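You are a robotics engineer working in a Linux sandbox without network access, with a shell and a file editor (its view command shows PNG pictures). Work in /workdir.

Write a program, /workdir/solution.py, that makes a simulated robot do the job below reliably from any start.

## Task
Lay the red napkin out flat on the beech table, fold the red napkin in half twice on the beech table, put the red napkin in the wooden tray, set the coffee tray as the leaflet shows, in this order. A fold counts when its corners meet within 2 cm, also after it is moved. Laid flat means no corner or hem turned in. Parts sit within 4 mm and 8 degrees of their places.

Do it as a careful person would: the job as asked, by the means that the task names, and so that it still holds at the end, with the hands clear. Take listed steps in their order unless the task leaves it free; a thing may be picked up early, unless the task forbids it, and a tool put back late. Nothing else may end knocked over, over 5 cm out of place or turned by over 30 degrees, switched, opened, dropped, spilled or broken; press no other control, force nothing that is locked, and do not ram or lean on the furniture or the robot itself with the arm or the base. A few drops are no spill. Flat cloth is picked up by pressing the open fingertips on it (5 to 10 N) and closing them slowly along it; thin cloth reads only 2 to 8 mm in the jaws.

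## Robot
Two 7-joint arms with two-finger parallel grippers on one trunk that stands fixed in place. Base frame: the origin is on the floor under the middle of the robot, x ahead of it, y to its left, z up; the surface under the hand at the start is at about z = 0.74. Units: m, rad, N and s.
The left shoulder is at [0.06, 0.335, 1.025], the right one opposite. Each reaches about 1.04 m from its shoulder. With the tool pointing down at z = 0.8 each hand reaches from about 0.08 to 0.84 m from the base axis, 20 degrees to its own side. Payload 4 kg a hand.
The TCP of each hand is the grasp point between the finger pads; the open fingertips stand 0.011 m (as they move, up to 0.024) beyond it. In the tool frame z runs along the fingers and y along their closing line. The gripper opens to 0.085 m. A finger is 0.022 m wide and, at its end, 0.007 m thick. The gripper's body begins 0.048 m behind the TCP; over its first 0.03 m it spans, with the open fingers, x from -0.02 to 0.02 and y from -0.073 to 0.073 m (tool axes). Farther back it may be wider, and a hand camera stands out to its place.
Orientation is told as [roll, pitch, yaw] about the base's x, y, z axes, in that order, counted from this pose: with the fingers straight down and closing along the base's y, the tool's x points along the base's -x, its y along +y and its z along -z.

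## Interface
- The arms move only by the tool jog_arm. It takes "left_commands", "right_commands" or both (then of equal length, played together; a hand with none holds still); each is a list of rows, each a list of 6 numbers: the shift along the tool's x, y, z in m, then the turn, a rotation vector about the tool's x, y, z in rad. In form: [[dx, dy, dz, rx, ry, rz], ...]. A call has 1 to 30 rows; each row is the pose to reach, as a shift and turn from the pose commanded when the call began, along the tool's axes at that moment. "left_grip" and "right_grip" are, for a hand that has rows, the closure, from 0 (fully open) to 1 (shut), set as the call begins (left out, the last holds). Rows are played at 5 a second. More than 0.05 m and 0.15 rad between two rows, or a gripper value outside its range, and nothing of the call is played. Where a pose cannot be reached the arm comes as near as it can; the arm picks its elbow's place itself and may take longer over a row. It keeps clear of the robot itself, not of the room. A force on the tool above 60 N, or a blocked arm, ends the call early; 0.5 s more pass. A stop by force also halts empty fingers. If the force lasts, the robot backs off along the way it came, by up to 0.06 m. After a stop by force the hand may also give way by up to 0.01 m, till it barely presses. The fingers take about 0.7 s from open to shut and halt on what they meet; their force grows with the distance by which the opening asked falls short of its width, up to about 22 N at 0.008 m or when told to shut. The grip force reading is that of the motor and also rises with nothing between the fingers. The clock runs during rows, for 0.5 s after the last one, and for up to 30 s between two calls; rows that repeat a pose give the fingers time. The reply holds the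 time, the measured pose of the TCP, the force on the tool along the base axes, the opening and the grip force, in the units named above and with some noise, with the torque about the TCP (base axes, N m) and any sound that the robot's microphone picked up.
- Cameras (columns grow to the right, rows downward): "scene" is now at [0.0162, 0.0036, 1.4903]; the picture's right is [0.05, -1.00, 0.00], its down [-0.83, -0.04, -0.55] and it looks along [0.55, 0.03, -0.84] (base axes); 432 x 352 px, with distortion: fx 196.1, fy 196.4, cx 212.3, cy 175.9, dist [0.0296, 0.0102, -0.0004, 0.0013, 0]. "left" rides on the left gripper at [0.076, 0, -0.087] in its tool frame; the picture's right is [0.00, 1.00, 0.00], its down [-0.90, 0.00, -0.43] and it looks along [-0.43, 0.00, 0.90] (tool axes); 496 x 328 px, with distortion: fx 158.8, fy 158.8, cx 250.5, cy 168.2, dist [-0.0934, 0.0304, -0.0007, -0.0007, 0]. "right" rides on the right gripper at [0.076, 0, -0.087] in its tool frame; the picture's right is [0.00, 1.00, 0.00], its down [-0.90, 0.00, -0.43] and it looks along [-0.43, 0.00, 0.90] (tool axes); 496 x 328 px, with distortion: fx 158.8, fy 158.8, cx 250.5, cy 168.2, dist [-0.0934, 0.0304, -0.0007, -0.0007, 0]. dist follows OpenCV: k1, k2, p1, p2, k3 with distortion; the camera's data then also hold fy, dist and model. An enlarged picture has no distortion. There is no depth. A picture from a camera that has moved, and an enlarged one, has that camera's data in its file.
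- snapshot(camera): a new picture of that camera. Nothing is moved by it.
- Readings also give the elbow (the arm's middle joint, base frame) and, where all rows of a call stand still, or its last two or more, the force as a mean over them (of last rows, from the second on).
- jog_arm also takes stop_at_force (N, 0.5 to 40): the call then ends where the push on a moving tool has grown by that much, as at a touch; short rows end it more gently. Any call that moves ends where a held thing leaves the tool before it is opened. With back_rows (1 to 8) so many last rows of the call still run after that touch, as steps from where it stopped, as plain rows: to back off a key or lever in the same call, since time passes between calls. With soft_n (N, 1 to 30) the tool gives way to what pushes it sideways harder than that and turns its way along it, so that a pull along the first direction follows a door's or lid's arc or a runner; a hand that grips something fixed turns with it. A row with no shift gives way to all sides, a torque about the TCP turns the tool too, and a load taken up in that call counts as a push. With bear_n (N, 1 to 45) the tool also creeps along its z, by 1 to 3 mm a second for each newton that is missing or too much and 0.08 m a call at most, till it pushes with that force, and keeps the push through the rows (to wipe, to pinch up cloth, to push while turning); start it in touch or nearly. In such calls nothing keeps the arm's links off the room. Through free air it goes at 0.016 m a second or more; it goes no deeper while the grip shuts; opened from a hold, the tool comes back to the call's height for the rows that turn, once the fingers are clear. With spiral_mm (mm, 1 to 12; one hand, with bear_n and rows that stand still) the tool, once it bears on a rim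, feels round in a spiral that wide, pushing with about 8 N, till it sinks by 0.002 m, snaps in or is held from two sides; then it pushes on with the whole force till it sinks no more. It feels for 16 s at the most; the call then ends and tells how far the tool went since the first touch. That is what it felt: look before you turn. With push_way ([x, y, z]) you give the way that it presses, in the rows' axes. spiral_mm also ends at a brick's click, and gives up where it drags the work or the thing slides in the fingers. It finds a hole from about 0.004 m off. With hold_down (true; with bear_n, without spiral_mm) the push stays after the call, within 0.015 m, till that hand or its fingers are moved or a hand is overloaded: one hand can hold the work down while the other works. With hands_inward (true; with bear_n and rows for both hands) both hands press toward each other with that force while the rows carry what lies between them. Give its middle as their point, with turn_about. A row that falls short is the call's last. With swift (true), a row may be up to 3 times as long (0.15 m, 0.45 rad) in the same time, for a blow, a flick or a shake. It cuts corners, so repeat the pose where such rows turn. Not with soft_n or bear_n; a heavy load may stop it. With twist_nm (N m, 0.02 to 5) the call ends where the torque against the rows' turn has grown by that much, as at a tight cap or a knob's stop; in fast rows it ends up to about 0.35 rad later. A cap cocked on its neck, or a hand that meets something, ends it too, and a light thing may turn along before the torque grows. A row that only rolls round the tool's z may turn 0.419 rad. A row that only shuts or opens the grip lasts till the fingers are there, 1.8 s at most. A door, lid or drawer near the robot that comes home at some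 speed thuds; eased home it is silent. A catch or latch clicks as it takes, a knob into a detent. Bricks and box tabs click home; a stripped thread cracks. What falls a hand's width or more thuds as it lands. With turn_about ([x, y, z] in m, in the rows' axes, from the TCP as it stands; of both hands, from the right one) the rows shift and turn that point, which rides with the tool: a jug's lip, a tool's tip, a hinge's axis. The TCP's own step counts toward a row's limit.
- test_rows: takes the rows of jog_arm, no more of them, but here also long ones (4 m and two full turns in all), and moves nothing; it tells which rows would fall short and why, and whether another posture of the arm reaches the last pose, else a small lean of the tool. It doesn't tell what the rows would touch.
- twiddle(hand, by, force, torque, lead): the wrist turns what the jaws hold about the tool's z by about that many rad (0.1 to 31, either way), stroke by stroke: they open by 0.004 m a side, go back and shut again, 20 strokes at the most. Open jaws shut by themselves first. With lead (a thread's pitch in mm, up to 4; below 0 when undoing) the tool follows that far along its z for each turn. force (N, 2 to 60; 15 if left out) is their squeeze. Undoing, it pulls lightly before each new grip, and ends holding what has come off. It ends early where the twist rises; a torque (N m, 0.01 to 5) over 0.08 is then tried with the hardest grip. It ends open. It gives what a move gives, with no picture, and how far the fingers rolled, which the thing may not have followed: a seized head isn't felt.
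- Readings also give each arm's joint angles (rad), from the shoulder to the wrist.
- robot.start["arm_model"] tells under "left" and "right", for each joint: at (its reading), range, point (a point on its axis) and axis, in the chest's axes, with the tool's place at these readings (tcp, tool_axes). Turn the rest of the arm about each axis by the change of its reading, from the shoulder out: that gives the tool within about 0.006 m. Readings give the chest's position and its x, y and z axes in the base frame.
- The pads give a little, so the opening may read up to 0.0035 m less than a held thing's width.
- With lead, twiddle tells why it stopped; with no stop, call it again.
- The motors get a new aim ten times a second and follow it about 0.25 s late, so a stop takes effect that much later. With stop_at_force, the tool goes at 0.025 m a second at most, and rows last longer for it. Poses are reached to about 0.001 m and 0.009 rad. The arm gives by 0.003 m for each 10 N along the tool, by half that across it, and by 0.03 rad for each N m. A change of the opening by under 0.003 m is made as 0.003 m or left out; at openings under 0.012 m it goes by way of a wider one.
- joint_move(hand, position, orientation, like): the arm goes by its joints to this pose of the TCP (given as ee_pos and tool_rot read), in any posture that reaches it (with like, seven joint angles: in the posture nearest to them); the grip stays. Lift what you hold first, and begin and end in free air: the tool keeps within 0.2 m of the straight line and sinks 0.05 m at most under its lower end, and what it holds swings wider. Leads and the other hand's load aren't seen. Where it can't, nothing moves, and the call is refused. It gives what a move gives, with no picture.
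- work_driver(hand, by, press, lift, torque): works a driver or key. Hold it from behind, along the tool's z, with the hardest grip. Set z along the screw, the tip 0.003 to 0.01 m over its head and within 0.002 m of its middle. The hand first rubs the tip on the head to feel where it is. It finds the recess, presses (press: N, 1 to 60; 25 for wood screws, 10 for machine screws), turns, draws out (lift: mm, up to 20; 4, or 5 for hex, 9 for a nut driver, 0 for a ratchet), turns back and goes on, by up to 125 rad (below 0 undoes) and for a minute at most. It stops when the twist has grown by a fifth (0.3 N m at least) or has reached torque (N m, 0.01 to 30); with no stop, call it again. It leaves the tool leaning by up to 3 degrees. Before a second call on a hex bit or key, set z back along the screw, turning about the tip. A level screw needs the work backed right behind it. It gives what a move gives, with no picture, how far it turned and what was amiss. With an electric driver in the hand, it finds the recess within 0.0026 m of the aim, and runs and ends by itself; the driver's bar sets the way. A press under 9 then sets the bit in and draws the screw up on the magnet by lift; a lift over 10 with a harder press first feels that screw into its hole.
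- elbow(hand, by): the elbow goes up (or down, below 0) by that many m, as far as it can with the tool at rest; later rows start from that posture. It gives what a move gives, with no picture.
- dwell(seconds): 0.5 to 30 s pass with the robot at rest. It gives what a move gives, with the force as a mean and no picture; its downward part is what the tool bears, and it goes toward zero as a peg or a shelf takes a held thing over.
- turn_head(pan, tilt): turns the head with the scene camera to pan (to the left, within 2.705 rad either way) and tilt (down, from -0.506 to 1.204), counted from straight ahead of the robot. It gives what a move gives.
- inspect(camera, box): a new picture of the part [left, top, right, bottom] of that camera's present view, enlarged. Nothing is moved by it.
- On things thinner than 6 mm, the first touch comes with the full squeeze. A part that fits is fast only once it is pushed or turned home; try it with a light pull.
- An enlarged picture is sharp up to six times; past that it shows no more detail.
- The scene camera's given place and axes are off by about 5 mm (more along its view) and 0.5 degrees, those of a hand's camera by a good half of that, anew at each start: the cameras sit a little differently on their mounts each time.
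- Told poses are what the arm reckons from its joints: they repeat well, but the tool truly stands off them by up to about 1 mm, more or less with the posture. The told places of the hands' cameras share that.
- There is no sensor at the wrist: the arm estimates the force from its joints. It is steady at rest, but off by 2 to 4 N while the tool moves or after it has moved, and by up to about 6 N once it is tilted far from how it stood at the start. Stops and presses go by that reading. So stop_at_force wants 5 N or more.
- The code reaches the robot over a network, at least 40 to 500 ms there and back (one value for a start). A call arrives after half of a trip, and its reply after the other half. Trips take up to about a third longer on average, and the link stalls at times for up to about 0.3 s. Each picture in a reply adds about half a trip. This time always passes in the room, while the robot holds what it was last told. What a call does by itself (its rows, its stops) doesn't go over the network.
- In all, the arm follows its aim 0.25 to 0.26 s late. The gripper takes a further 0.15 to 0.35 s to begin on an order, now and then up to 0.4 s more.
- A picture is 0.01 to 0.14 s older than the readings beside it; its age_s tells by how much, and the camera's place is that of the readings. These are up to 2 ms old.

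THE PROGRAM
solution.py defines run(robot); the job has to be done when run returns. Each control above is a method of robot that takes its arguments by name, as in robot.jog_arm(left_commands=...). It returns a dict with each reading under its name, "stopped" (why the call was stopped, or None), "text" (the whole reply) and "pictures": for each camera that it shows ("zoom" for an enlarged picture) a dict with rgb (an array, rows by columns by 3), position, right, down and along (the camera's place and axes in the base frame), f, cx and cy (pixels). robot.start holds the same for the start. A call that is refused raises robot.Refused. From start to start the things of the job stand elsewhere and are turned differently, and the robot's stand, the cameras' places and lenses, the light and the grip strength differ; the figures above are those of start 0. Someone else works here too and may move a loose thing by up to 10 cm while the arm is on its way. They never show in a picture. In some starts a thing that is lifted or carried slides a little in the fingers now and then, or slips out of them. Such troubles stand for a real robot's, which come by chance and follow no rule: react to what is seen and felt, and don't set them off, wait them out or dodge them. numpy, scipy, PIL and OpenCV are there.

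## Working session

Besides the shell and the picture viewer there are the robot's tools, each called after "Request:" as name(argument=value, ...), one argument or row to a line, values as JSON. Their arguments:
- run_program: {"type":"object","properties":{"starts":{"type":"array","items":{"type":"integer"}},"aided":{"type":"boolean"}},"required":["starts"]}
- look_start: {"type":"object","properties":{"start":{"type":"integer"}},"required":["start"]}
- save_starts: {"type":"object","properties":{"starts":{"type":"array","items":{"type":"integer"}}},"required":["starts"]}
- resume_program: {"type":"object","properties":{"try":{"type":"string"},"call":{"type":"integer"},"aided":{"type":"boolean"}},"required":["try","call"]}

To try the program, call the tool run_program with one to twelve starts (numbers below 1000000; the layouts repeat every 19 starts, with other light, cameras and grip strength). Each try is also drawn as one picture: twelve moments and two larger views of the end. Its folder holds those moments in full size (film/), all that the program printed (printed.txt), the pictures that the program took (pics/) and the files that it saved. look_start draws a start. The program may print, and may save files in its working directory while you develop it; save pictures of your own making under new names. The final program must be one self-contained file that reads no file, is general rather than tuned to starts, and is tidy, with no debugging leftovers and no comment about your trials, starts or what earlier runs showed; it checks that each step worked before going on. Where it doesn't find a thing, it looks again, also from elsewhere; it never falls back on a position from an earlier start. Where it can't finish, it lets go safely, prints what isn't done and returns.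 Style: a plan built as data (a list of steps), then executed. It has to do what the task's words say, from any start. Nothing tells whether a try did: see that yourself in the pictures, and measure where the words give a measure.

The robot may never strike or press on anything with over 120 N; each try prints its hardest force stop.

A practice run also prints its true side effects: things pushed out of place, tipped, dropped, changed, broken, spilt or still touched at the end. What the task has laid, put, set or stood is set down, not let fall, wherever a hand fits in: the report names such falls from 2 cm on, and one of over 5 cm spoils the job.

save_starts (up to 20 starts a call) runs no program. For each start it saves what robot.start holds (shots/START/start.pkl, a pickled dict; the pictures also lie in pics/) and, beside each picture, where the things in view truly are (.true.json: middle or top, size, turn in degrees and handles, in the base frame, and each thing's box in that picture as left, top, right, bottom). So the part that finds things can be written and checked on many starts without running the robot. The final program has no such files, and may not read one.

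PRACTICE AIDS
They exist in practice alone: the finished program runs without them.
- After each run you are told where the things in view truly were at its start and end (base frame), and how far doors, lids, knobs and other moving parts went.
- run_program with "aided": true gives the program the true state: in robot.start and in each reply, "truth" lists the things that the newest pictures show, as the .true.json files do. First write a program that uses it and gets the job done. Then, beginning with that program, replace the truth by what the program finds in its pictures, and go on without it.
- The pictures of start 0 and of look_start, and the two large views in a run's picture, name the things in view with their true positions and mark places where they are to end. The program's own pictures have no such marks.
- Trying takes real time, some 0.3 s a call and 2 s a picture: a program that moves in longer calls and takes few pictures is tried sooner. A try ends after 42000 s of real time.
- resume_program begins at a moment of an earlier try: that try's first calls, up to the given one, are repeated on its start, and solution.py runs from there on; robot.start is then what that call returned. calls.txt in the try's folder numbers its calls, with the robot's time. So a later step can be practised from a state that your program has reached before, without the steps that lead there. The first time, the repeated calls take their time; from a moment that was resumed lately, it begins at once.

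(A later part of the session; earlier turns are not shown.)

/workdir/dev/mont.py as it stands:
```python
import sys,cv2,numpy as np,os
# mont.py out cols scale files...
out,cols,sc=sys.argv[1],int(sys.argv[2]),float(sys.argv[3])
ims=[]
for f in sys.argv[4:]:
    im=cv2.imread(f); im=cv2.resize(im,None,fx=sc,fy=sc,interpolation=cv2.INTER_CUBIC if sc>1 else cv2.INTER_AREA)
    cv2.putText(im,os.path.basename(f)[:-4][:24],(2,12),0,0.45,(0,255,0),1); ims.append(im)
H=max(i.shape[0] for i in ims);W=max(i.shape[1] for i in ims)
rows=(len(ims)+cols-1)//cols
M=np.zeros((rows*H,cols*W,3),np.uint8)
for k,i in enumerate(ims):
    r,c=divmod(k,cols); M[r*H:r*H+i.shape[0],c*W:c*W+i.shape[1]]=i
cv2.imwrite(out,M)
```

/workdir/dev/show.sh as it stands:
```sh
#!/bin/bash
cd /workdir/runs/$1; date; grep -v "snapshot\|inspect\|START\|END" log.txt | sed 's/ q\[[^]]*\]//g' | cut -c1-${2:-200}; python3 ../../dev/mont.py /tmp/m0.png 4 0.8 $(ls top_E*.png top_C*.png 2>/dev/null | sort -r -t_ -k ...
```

```bash
cd /workdir; dev/show.sh 014_start11 150 | grep "TRUE\|grip': 1\|stopped\|reach\|Error"; cp /tmp/m0.png /tmp/m1.png; echo; dev/show.sh 013_start11 170
```

```text
#5 jog_ 4 {'bear_n': 15,'left_grip': 1.0,'right_grip': 1.0} t 223.0  L [.42,.032,.765] [0,-.04,-3.14] F[-3.0,2.0,15.0] gap 0.0029 R [.298,.036,.766] [
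TRUE E2 [[.287,-.092,.745],[.289,.156,.743],[.291,.164,.744],[.286,-.09,.741]] 0.762
TRUE E3 [[.298,.006,.762],[.287,.027,.776],[.32,.041,.741],[.344,.021,.741]] 0.914
TRUE E35 [[.304,-.047,.743],[.274,-.016,.75],[.351,-.063,.751],[.373,-.061,.745]] 0.771
LOOK 01 call 18 t 239.9 area 0.299 hem 0.03 corners [([.304,-.053],.89,0)] TRUE 0.29 0.767 [[.304,-.047,.743],[.274,-.016,.75],[.351,-.064,.751],[.372
TRUE E4 [[.304,-.047,.743],[.274,-.016,.75],[.351,-.064,.751],[.372,-.061,.745]] 0.767
TRUE C0 [[.304,-.047,.743],[.274,-.016,.75],[.351,-.064,.751],[.372,-.061,.745]] 0.767
#25 jog_ 4 {'bear_n': 10,'left_grip': 1.0} t 249.1  L [.359,.038,.766] [0,0,-.01] F[-1.0,-1.0,9.0] gap 0.0036
TRUE C2 [[.315,-.01,.753],[.279,.004,.755],[.334,-.034,.744],[.348,-.036,.746]] 0.788
TRUE C3 [[.306,.005,.821],[.305,.018,.787],[.33,.03,.773],[.343,.027,.774]] 0.886
TRUE C35 [[.357,.426,.751],[.357,.452,.746],[.378,.462,.745],[.388,.456,.746]] 0.797
TRUE C4 [[.348,.397,.752],[.359,.451,.746],[.379,.458,.745],[.392,.442,.746]] 0.784
TRUE C5 [[.348,.397,.752],[.359,.451,.746],[.379,.458,.745],[.392,.442,.746]] 0.784

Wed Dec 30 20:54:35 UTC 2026
#2 jog_ 7 {'swift': True,'left_grip': 0.25,'right_grip': 0.25} t 214.2  L [.418,.032,.805] [0,-.05,3.14] F[-1.0,0,.0] gap 0.0644 R [.297,.034,.806] [0,-.05,-.0] F[0,1.0,2
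#3 jog_ 3 {} t 215.4  L [.418,.032,.761] [0,-.05,3.14] F[-1.0,-1.0,1.0] gap 0.0644 R [.297,.034,.761] [0,-.05,-.01] F[0,-1.0,2.0] gap 0.0641
#4 jog_ 4 {'bear_n': 10} t 216.8  L [.418,.031,.759] [0,-.04,-3.14] F[-3.0,1.0,11.0] gap 0.0648 R [.297,.034,.76] [0,-.05,-.01] F[0,-2.0,11.0] gap 0.0644
#5 jog_ 4 {'bear_n': 10,'left_grip': 1.0,'right_grip': 1.0} t 223.0  L [.42,.032,.765] [0,-.04,-3.14] F[-3.0,1.0,10.0] gap 0.0025 R [.298,.034,.766] [0,-.05,-.0] F[1.0,-1
TRUE E2 [[.283,-.084,.745],[.289,.151,.744],[.29,.157,.744],[.281,-.08,.741]] 0.771
#8 jog_ 7 {} t 225.2  L [.417,.032,.918] [0,-.06,3.14] F[-1.0,1.0,.0] gap 0.0025 R [.297,.031,.919] [0,-.05,-.0] F[0,-1.0,1.0] gap 0.0032
TRUE E3 [[.281,.001,.78],[.29,.026,.778],[.295,.028,.761],[.281,.026,.778]] 0.922
#11 jog_ 9 {} t 227.9  L [.417,-.128,.92] [.4,-.05,3.14] F[-1.0,0,-1.0] gap 0.0025 R [.299,-.127,.92] [-.4,-.05,.0] F[-1.0,1.0,2.0] gap 0.0032
#12 jog_ 15 {} t 231.5  L [.418,.097,.777] [.4,-.05,3.14] F[0,-1.0,-1.0] gap 0.0025 R [.299,.097,.777] [-.4,-.05,.0] F[0,0,1.0] gap 0.0032
TRUE E35 [[.281,-.03,.748],[.285,-.021,.741],[.295,-.04,.742],[.283,-.028,.741]] 0.78
#15 jog_ 2 {'left_grip': 0.76,'right_grip': 0.76} t 233.1  L [.418,.097,.777] [.4,-.05,3.14] F[0,-1.0,-1.0] gap 0.0205 R [.299,.097,.777] [-.4,-.05,.0] F[0,-1.0,1.0] gap 
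#16 jog_ 7 {} t 235.1  L [.418,.157,.848] [.4,-.05,3.14] F[-2.0,1.0,-1.0] gap 0.0205 R [.298,.157,.847] [-.4,-.05,.0] F[-1.0,1.0,.0] gap 0.0202
#17 jog_ 8 {'swift': True} t 239.9  L [.42,.406,1.02] [0,0,1.57] F[-2.0,-2.0,-1.0] gap 0.0205 R [.422,-.215,1.02] [0,0,-1.57] F[-1.0,0,1.0] gap 0.0202
LOOK 01 call 18 t 239.9 area 0.253 hem 0.30 corners [] TRUE 0.26 0.755 [[.281,-.03,.749],[.285,-.021,.741],[.295,-.04,.742],[.283,-.028,.741]]
TRUE E4 [[.281,-.03,.749],[.285,-.021,.741],[.295,-.04,.742],[.283,-.028,.741]] 0.755
edge [.358,.119]
#20 jog_ 7 {'swift': True,'left_grip': 0.29} t 242.5  L [.357,.098,.82] [0,0,-.0] F[-1.0,0,.0] gap 0.0605
TRUE C0 [[.281,-.03,.749],[.285,-.021,.741],[.295,-.04,.742],[.283,-.028,.741]] 0.755
#23 jog_ 3 {} t 243.9  L [.358,.101,.764] [-.09,0,-.0] F[-1.0,0,-.0] gap 0.0605
#24 jog_ 4 {'bear_n': 7} t 245.3  L [.358,.1,.762] [-.08,0,-.0] F[-1.0,2.0,6.0] gap 0.0612
#25 jog_ 2 {'bear_n': 7,'left_grip': 0.47} t 246.3  L [.358,.095,.764] [-.07,0,-.0] F[-1.0,6.0,9.0] gap 0.0461
#26 jog_ 2 {'bear_n': 7,'left_grip': 0.65} t 247.3  L [.358,.087,.765] [-.08,0,-.0] F[-1.0,6.0,10.0] gap 0.031
TRUE C1 [[.281,-.033,.749],[.285,-.024,.741],[.295,-.043,.741],[.282,-.031,.741]] 0.763
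#29 jog_ 2 {'bear_n': 7,'left_grip': 0.82} t 249.0  L [.358,.077,.766] [-.09,0,-.0] F[-3.0,0,6.0] gap 0.0148
#30 jog_ 2 {'bear_n': 7,'left_grip': 1.0} t 250.0  L [.358,.071,.766] [-.09,0,-.01] F[0,2.0,8.0] gap 0.0036
TRUE C2 [[.277,-.032,.748],[.281,-.023,.741],[.289,-.043,.741],[.278,-.03,.741]] 0.77
#33 jog_ 8 {} t 252.4  L [.359,.01,.912] [0,.01,.0] F[-1.0,-1.0,-1.0] gap 0.0032
TRUE C3 [[.28,-.021,.789],[.292,.024,.777],[.287,.015,.77],[.285,.013,.786]] 0.915
#35 jog_ 26 {} t 258.3  L [.402,.501,.776] [0,0,.04] F[0,-2.0,2.0] gap 0.0032
#36 jog_ 2 {'bear_n': 4} t 259.3  L [.402,.501,.775] [.01,0,.04] F[-1.0,-1.0,2.0] gap 0.0032
x
TRUE C35 [[.329,.392,.754],[.334,.388,.746],[.331,.384,.751],[.327,.398,.751]] 0.779
#39 jog_ 2 {'bear_n': 4,'left_grip': 0.79} t 260.5  L [.403,.51,.775] [0,0,.04] F[-1.0,-2.0,1.0] gap 0.0184
#40 jog_ 2 {'bear_n': 4,'left_grip': 0.58} t 261.5  L [.402,.518,.772] [0,0,.04] F[-1.0,-1.0,2.0] gap 0.0364
#41 jog_ 2 {'bear_n': 4,'left_grip': 0.36} t 263.0  L [.401,.527,.771] [0,0,.04] F[0,0,1.0] gap 0.0544
#42 jog_ 5 {} t 264.5  L [.402,.528,.872] [0,0,.04] F[-1.0,-1.0,.0] gap 0.0544
TRUE C4 [[.328,.397,.754],[.335,.39,.746],[.331,.386,.751],[.327,.401,.75]] 0.771
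#44 jog_ 7 {'swift': True} t 267.6  L [.421,.101,1.02] [0,0,1.57] F[-1.0,0,1.0] gap 0.0544 R [.421,-.299,1.02] [0,0,-1.57] F[-1.0,1.0,2.0] gap 0.0202
TRUE C5 [[.328,.397,.754],[.335,.39,.746],[.331,.386,.751],[.327,.401,.75]] 0.771
```

View /tmp/m0.png

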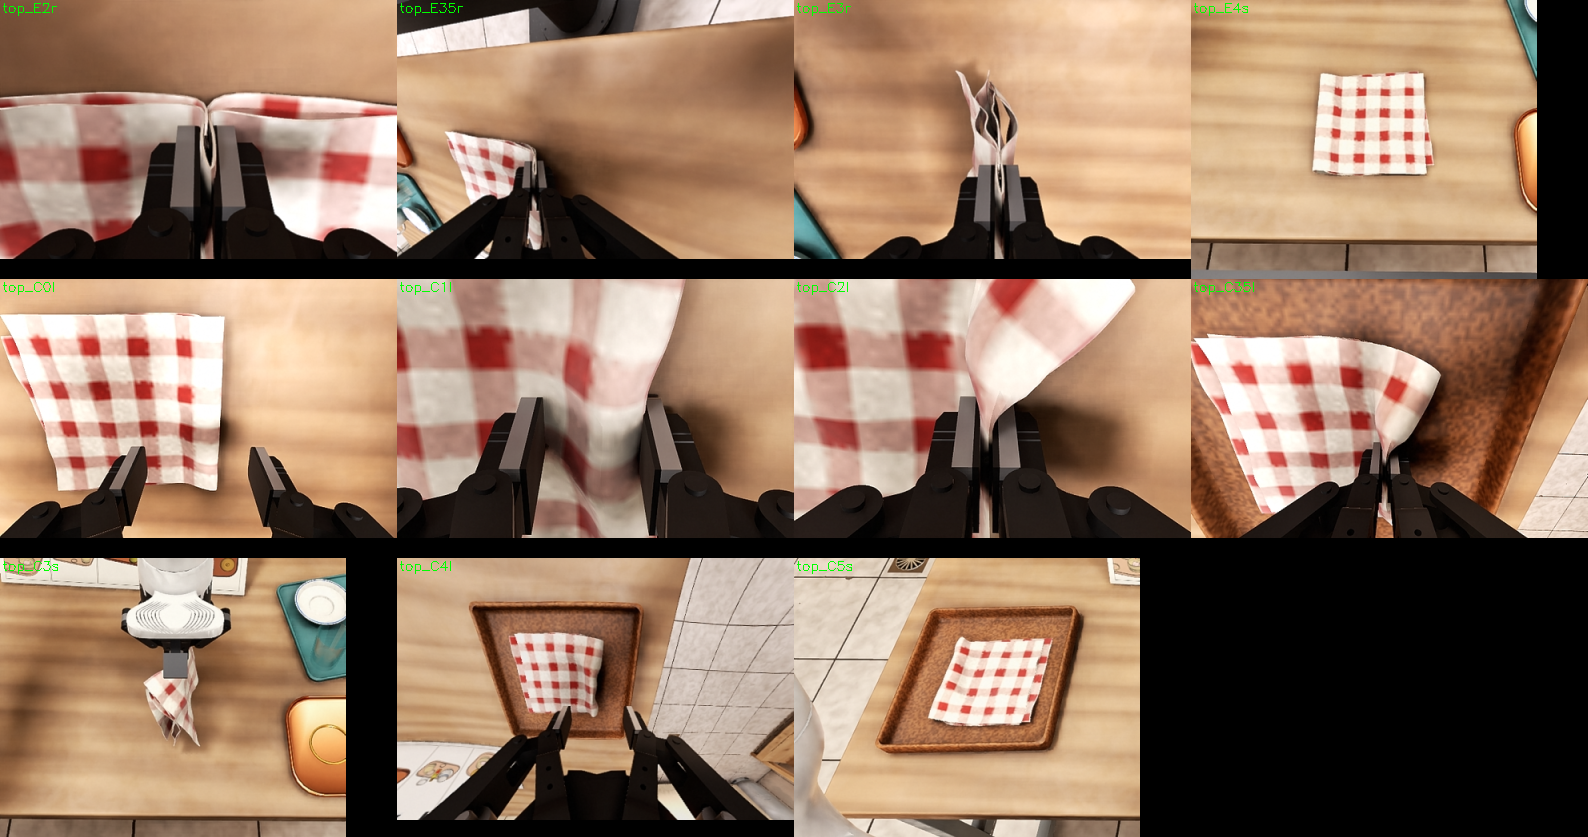

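```bash
cd /workdir && ls -la . src dev runs | head -150 && wc -l src/*.py
```

```text
.:
total 88
drwxr-xr-x  9 agent agent  4096 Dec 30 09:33 .
drwxr-xr-x 22 root  root   4096 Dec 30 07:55 ..
drwxr-xr-x  2 agent agent  4096 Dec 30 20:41 __pycache__
drwxr-xr-x  2 agent agent  4096 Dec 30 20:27 dev
drwxr-xr-x  2 agent agent  4096 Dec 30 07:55 pics
drwxr-xr-x 49 agent agent  4096 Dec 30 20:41 runs
drwxr-xr-x 21 agent agent  4096 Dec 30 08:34 shots
-rw-r--r--  1 agent agent 49731 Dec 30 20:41 solution.py
drwxr-xr-x  2 agent agent  4096 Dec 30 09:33 src
drwxr-xr-x  3 agent agent  4096 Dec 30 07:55 start0

dev:
total 120
drwxr-xr-x 2 agent agent 4096 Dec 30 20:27 .
drwxr-xr-x 9 agent agent 4096 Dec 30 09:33 ..
-rw-r--r-- 1 agent agent 4467 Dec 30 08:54 base.py
-rw-r--r-- 1 agent agent 1288 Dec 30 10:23 cyc.py
-rw-r--r-- 1 agent agent  889 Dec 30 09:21 draw.py
-rw-r--r-- 1 agent agent 7227 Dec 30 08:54 e2.py
-rw-r--r-- 1 agent agent  461 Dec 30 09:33 e3.py
-rw-r--r-- 1 agent agent 2837 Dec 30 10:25 e4.py
-rw-r--r-- 1 agent agent 6223 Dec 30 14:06 e5.py
-rw-r--r-- 1 agent agent 5855 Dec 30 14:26 e6.py
-rw-r--r-- 1 agent agent 4953 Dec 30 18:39 e7.py
-rw-r--r-- 1 agent agent 5367 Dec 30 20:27 e8body.py
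-rw-r--r-- 1 agent agent 1204 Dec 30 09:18 ik.py
-rw-r--r-- 1 agent agent  362 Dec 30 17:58 m.py
-rwxr-xr-x 1 agent agent  215 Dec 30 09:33 mk.sh
-rw-r--r-- 1 agent agent 4877 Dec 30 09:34 mock.py
-rw-r--r-- 1 agent agent  604 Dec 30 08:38 mont.py
-rwxr-xr-x 1 agent agent  244 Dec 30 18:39 show.sh
-rw-r--r-- 1 agent agent 1149 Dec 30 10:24 t.py
-rw-r--r-- 1 agent agent  918 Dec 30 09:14 tops.py
-rwxr-xr-x 1 agent agent   78 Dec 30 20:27 v.sh
-rw-r--r-- 1 agent agent 1689 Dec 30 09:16 vis.py
-rw-r--r-- 1 agent agent 2914 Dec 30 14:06 wrap.py

runs:
total 196
drwxr-xr-x 49 agent agent 4096 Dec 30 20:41 .
drwxr-xr-x  9 agent agent 4096 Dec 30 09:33 ..
drwxr-xr-x  4 agent agent 4096 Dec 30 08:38 002_start0
drwxr-xr-x  4 agent agent 4096 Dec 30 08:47 003_start0
drwxr-xr-x  4 agent agent 4096 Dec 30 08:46 003_start11
drwxr-xr-x  4 agent agent 4096 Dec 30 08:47 003_start2
drwxr-xr-x  4 agent agent 4096 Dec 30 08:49 003_start6
drwxr-xr-x  4 agent agent 4096 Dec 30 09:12 004_start0
drwxr-xr-x  4 agent agent 4096 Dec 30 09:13 004_start10
drwxr-xr-x  4 agent agent 4096 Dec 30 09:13 004_start12
drwxr-xr-x  4 agent agent 4096 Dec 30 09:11 004_start14
drwxr-xr-x  4 agent agent 4096 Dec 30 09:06 004_start2
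drwxr-xr-x  4 agent agent 4096 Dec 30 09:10 004_start3
drwxr-xr-x  4 agent agent 4096 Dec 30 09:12 004_start4
drwxr-xr-x  4 agent agent 4096 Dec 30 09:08 004_start5
drwxr-xr-x  4 agent agent 4096 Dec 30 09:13 004_start7
drwxr-xr-x  4 agent agent 4096 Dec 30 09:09 004_start9
drwxr-xr-x  4 agent agent 4096 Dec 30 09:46 005_start0
drwxr-xr-x  4 agent agent 4096 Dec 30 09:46 005_start1
drwxr-xr-x  4 agent agent 4096 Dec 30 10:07 005_start10
drwxr-xr-x  4 agent agent 4096 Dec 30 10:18 005_start11
drwxr-xr-x  4 agent agent 4096 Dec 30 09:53 005_start13
drwxr-xr-x  4 agent agent 4096 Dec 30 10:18 005_start16
drwxr-xr-x  4 agent agent 4096 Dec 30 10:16 005_start17
drwxr-xr-x  4 agent agent 4096 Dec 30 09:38 005_start2
drwxr-xr-x  4 agent agent 4096 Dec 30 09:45 005_start3
drwxr-xr-x  4 agent agent 4096 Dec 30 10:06 005_start5
drwxr-xr-x  4 agent agent 4096 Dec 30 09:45 005_start8
drwxr-xr-x  4 agent agent 4096 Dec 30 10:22 005_start9
drwxr-xr-x  4 agent agent 4096 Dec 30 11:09 006_start11
drwxr-xr-x  4 agent agent 4096 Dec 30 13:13 007_start0
drwxr-xr-x  4 agent agent 4096 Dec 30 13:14 007_start1
drwxr-xr-x  4 agent agent 4096 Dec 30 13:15 007_start10
drwxr-xr-x  4 agent agent 4096 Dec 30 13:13 007_start11
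drwxr-xr-x  4 agent agent 4096 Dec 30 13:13 007_start15
drwxr-xr-x  4 agent agent 4096 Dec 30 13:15 007_start16
drwxr-xr-x  4 agent agent 4096 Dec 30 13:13 007_start18
drwxr-xr-x  4 agent agent 4096 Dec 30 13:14 007_start2
drwxr-xr-x  4 agent agent 4096 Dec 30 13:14 007_start3
drwxr-xr-x  4 agent agent 4096 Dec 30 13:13 007_start5
drwxr-xr-x  4 agent agent 4096 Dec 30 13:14 007_start8
drwxr-xr-x  4 agent agent 4096 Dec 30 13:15 007_start9
drwxr-xr-x  4 agent agent 4096 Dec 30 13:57 008_start11
drwxr-xr-x  4 agent agent 4096 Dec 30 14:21 009_start11
drwxr-xr-x  4 agent agent 4096 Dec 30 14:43 010_start11
drwxr-xr-x  4 agent agent 4096 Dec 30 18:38 011_start11
drwxr-xr-x  4 agent agent 4096 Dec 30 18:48 012_start11
drwxr-xr-x  4 agent agent 4096 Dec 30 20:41 013_start11
drwxr-xr-x  4 agent agent 4096 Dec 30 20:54 014_start11

src:
total 56
drwxr-xr-x 2 agent agent  4096 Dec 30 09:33 .
drwxr-xr-x 9 agent agent  4096 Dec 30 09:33 ..
-rw-r--r-- 1 agent agent 11278 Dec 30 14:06 10_core.py
-rw-r--r-- 1 agent agent  6153 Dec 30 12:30 20_room.py
-rw-r--r-- 1 agent agent  6275 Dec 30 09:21 30_clothvis.py
-rw-r--r-- 1 agent agent  3970 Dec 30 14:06 35_job.py
-rw-r--r-- 1 agent agent 12835 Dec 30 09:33 40_flatten.py
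  271 src/10_core.py
  127 src/20_room.py
  120 src/30_clothvis.py
   99 src/35_job.py
  253 src/40_flatten.py
  870 total
```

```bash
cd /workdir && cat src/10_core.py
```

```text
"""Flatten, fold and put away the napkin, then set the coffee tray as its leaflet shows."""
import itertools

import cv2
import numpy as np
from scipy import ndimage
from scipy.optimize import least_squares
from scipy.spatial.transform import Rotation

HANDS = ("left", "right")
SIDE = {"left": 1.0, "right": -1.0}
TABLE_Z = 0.74
FULL_GAP = 0.085
WRIST_BACK = 0.31        # from the TCP to the wrist's bend
WRIST_NEAREST = 0.262    # the elbow folds no further than this wrist-to-shoulder distance
POSTURE = {"left": [-0.04, 0.6, -0.75, 1.34, 0.4, 1.36, 2.44],
           "right": [-0.34, 0.58, -1.0, 1.48, 0.49, 1.35, 2.44]}
FINGERS_DOWN = np.diag([-1.0, 1.0, -1.0])


class StepFailed(Exception):
    """A step that could not be brought off."""


# ---------------------------------------------------------------- geometry

def unit(angle):
    return np.array([np.cos(angle), np.sin(angle)])


def heading(v):
    return float(np.arctan2(v[1], v[0]))


def length(v):
    return np.linalg.norm(v, axis=-1)


def direction(v):
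    return np.asarray(v, float) / length(v)


def turned(v, angle):
    c, s = np.cos(angle), np.sin(angle)
    return np.asarray(v, float) @ np.array([[c, s], [-s, c]])


def wrap(angle, period=2 * np.pi):
    return (angle + period / 2) % period - period / 2


def at_height(xy, z):
    xy = np.asarray(xy, float)
    return np.concatenate([xy, np.broadcast_to(z, xy.shape[:-1])[..., None]], axis=-1)


def pose(xy, z, yaw, pitch=0.0, roll=0.0):
    """A tool pose. The yaw is not wrapped: it also tells which way the wrist is wound."""
    return np.array([xy[0], xy[1], z, roll, pitch, yaw], float)


def axes_of(tool):
    return Rotation.from_euler("xyz", tool[3:]).as_matrix() @ FINGERS_DOWN


def shifted(tool, dz=0.0, xy=(0.0, 0.0)):
    return tool + np.array([xy[0], xy[1], dz, 0, 0, 0])


def fingertip(gap):
    """How far the fingertips stand beyond the TCP at this opening."""
    return float(np.interp(gap, [0, 0.03, 0.05, 0.07, FULL_GAP], [0.0245, 0.0235, 0.0215, 0.0165, 0.011]))


def wrist_reach(hand, tool):
    """Distance from the shoulder to the wrist."""
    wrist = tool[:3] - WRIST_BACK * axes_of(tool)[:, 2]
    return float(length(wrist - [0.06, 0.335 * SIDE[hand], 1.025]))


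def yaw_allowed(hand, xy, yaw):
    """Whether the last joint stays clear of its ends with the tool at this place and yaw."""
    bearing = np.arctan2(SIDE[hand] * xy[1] - 0.335, xy[0] - 0.06)
    return 0.3 < SIDE[hand] * yaw - max(1.1 * bearing, -0.9) < 5.2


def leaned_into_reach(hand, tool):
    """The pose, pitched about the jaws' closing line as little as the arm's reach asks for."""
    def fault(candidate):
        reach = wrist_reach(hand, candidate)
        return max(WRIST_NEAREST - reach, reach - 0.70, 0.0)
    options = [tool + np.array([0, 0, 0, 0, lean, 0]) for lean in sorted(np.linspace(-0.3, 0.3, 21), key=abs)]
    return min(options, key=fault)


# ---------------------------------------------------------------- pictures

class Picture:
    """A camera picture and its projection."""

    def __init__(self, data, offset=0.0):
        self.rgb = data["rgb"]
        self.position = np.array(data["position"], float) + offset
        self.axes = np.array([data["right"], data["down"], data["along"]], float)
        self.focal = np.array([data["f"], data.get("fy", data["f"])], float)
        self.centre = np.array([data["cx"], data["cy"]], float)
        self.dist = data.get("dist")

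    def project(self, points):
        local = (np.asarray(points, float) - self.position) @ self.axes.T
        depth = np.maximum(local[..., 2], 1e-3)
        x, y = local[..., 0] / depth, local[..., 1] / depth
        if self.dist is not None:
            k1, k2, p1, p2, k3 = self.dist
            r = x * x + y * y
            gain = 1 + r * (k1 + r * (k2 + r * k3))
            x, y = (x * gain + 2 * p1 * x * y + p2 * (r + 2 * x * x),
                    y * gain + p1 * (r + 2 * y * y) + 2 * p2 * x * y)
        return np.stack([x, y], axis=-1) * self.focal + self.centre

    def holds(self, pixels):
        rows, columns = self.rgb.shape[:2]
        return np.all((pixels >= 0) & (pixels <= [columns - 1, rows - 1]), axis=-1)


def sample(image, pixels):
    """The image, interpolated at an array of (column, row) places."""
    flat = np.asarray(pixels, np.float32).reshape(-1, 2)
    grid = np.concatenate([flat, np.zeros((-len(flat) % 1024, 2), np.float32)]).reshape(-1, 1024, 2)
    values = cv2.remap(image, grid, None, cv2.INTER_LINEAR, borderMode=cv2.BORDER_REPLICATE)
    return values.reshape(-1, *image.shape[2:])[:len(flat)].reshape(np.shape(pixels)[:-1] + image.shape[2:])


class TopView:
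    """A picture redrawn as a map of a level plane: x runs up it and y to its left."""

    def __init__(self, picture, low, high, step=0.001, z=TABLE_Z + 0.002):
        self.high, self.step = np.array(high, float), step
        rows, columns = np.round((self.high - low) / step).astype(int)
        self.xy = self.place(np.stack(np.meshgrid(np.arange(columns), np.arange(rows)), axis=-1))
        pixels = picture.project(at_height(self.xy, z))
        self.seen = picture.holds(pixels)
        self.rgb = cv2.GaussianBlur(sample(picture.rgb, pixels).astype(np.float32), (0, 0), 0.7) + 4
        self.red = np.log(self.rgb[..., 0] / self.rgb[..., 1])
        self.yellow = np.log(self.rgb[..., 1] / self.rgb[..., 2])

    def place(self, pixels):
        return self.high - np.asarray(pixels, float)[..., ::-1] * self.step

    def pixel(self, xy):
        return ((self.high - xy) / self.step)[..., ::-1]

    def at(self, image, xy):
        return sample(image.astype(np.float32), self.pixel(xy))


def correlation(a, b):
    a, b = np.ravel(a) - np.mean(a), np.ravel(b) - np.mean(b)
    return float(a @ b / (length(a) * length(b) + 1e-9))


# ---------------------------------------------------------------- the robot

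class Rig:
    """The arms and cameras, worked by absolute poses in the base frame."""

    def __init__(self, robot):
        self.robot = robot
        self.reply = robot.start
        self.aim = {hand: pose((0, 0), 0, 0) for hand in HANDS}
        self.resync()
        self.lens = {}
        self.offset = {name: np.zeros(3) for name in (*HANDS, "scene")}

    def resync(self):
        for hand in HANDS:
            angles = self.reply[hand + "_joint angles"]
            bearing = np.arctan2(SIDE[hand] * self.reply[hand + "_ee_pos"][1] - 0.335,
                                 self.reply[hand + "_ee_pos"][0] - 0.06)
            self.aim[hand][5] = SIDE[hand] * (2.9 + 1.1 * bearing - angles[6])
            self.aim[hand] = self.measured(hand)

    def measured(self, hand):
        tool = np.array(list(self.reply[hand + "_ee_pos"]) + list(self.reply[hand + "_tool_rot"]), float)
        tool[5] = self.aim[hand][5] + wrap(tool[5] - self.aim[hand][5])
        return tool

    def gap(self, hand):
        return self.reply[hand + "_finger_gap"]

    def force(self, hand):
        return np.array(self.reply[hand + "_contact_force"])

    def move(self, paths, gaps=None, speed=0.22, spin=0.7, rest=0, **options):
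        """Lead each hand through its waypoints, in step with the other. Tells whether all rows ran."""
        paths = {hand: np.atleast_2d(path) for hand, path in paths.items()}
        rows = {hand: [self.aim[hand]] for hand in paths}
        for leg in range(len(next(iter(paths.values())))):
            steps = {hand: paths[hand][leg] - rows[hand][-1] for hand in paths}
            seconds = max(max(length(d[:3]) / speed, length(d[3:]) / spin) for d in steps.values())
            count = max(1, int(np.ceil(5 * seconds - 1e-6)))
            for hand in paths:
                rows[hand] += [rows[hand][-1] + steps[hand] * (i + 1) / count for i in range(count)]
        rows = {hand: np.array(r[1:] + r[-1:] * rest) for hand, r in rows.items()}
        if speed > 0.24 or spin > 0.72:
            options["swift"] = True
        while len(next(iter(rows.values()))):
            count = min(self._rows_that_fit(hand, r) for hand, r in rows.items())
            if not self._play({hand: r[:count] for hand, r in rows.items()}, gaps or {}, options):
                return False
            rows, gaps = {hand: r[count:] for hand, r in rows.items()}, None
        return True

    def _rows_that_fit(self, hand, rows):
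        too_far = np.flatnonzero(length(rows[:30, 3:] - self.aim[hand][3:]) > 3.0)
        return too_far[0] if len(too_far) else min(30, len(rows))

    def _play(self, rows, gaps, options):
        call = dict(options)
        for hand, tools in rows.items():
            origin, frame = self.aim[hand][:3], axes_of(self.aim[hand])
            call[hand + "_commands"] = [
                [*map(float, (tool[:3] - origin) @ frame),
                 *map(float, Rotation.from_matrix(frame.T @ axes_of(tool)).as_rotvec())] for tool in tools]
            if hand in gaps:
                call[hand + "_grip"] = float(np.clip(1 - gaps[hand] / FULL_GAP, 0, 1))
        self.reply = self.robot.jog_arm(**call)
        cut_short = bool(self.reply["stopped"]) or "out of reach" in self.reply["text"]
        for hand, tools in rows.items():
            self.aim[hand] = tools[-1].copy()
            off = self.measured(hand) - self.aim[hand]
            if cut_short or "bear_n" in options or length(off[:3]) > 0.004 or length(off[3:]) > 0.03:
                self.aim[hand] = self.measured(hand)
        return not cut_short

    def dash(self, paths, gaps=None):
        """A quick move of empty hands through free air."""
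        return self.move(paths, gaps, speed=0.5, spin=2.0, rest=1)

    def stay(self, hands, gap=None, rows=1, **options):
        """Stand still, to work the fingers or to press."""
        gaps = None if gap is None else dict.fromkeys(hands, gap)
        return self.move({hand: self.aim[hand] for hand in hands}, gaps, rest=rows - 1, **options)

    def wound_up(self, hand):
        """Whether the arm has strayed into a posture that leaves its joints little room."""
        angles = self.reply[hand + "_joint angles"]
        return angles[1] < 0 or angles[5] < 0 or np.abs(angles)[[0, 2, 4]].max() > 2.2

    def repose(self, hand, tool):
        """Go by the joints into the arm's usual posture."""
        self.reply = self.robot.joint_move(hand=hand, position=[float(v) for v in tool[:3]],
                                           orientation=[float(wrap(v)) for v in tool[3:]], like=POSTURE[hand])
        self.resync()

    def snapshot(self, camera):
        self.lens[camera] = Picture(self.robot.snapshot(camera=camera)["pictures"][camera], self.offset[camera])
        return self.lens[camera]

    def enlarge(self, camera, points):
        """An enlarged picture that holds these points."""
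        lens = self.lens[camera]
        pixels = lens.project(points)
        size = np.array(lens.rgb.shape[1::-1])
        low = np.clip(np.floor(pixels.min(axis=0)) - 2, 0, size - 20)
        high = np.clip(np.ceil(pixels.max(axis=0)) + 2, low + 20, size)
        reply = self.robot.inspect(camera=camera, box=[int(v) for v in (*low, *high)])
        return Picture(reply["pictures"]["zoom"], self.offset[camera])

    def level_head(self):
        self.reply = self.robot.turn_head(pan=0.0, tilt=1.0)
```

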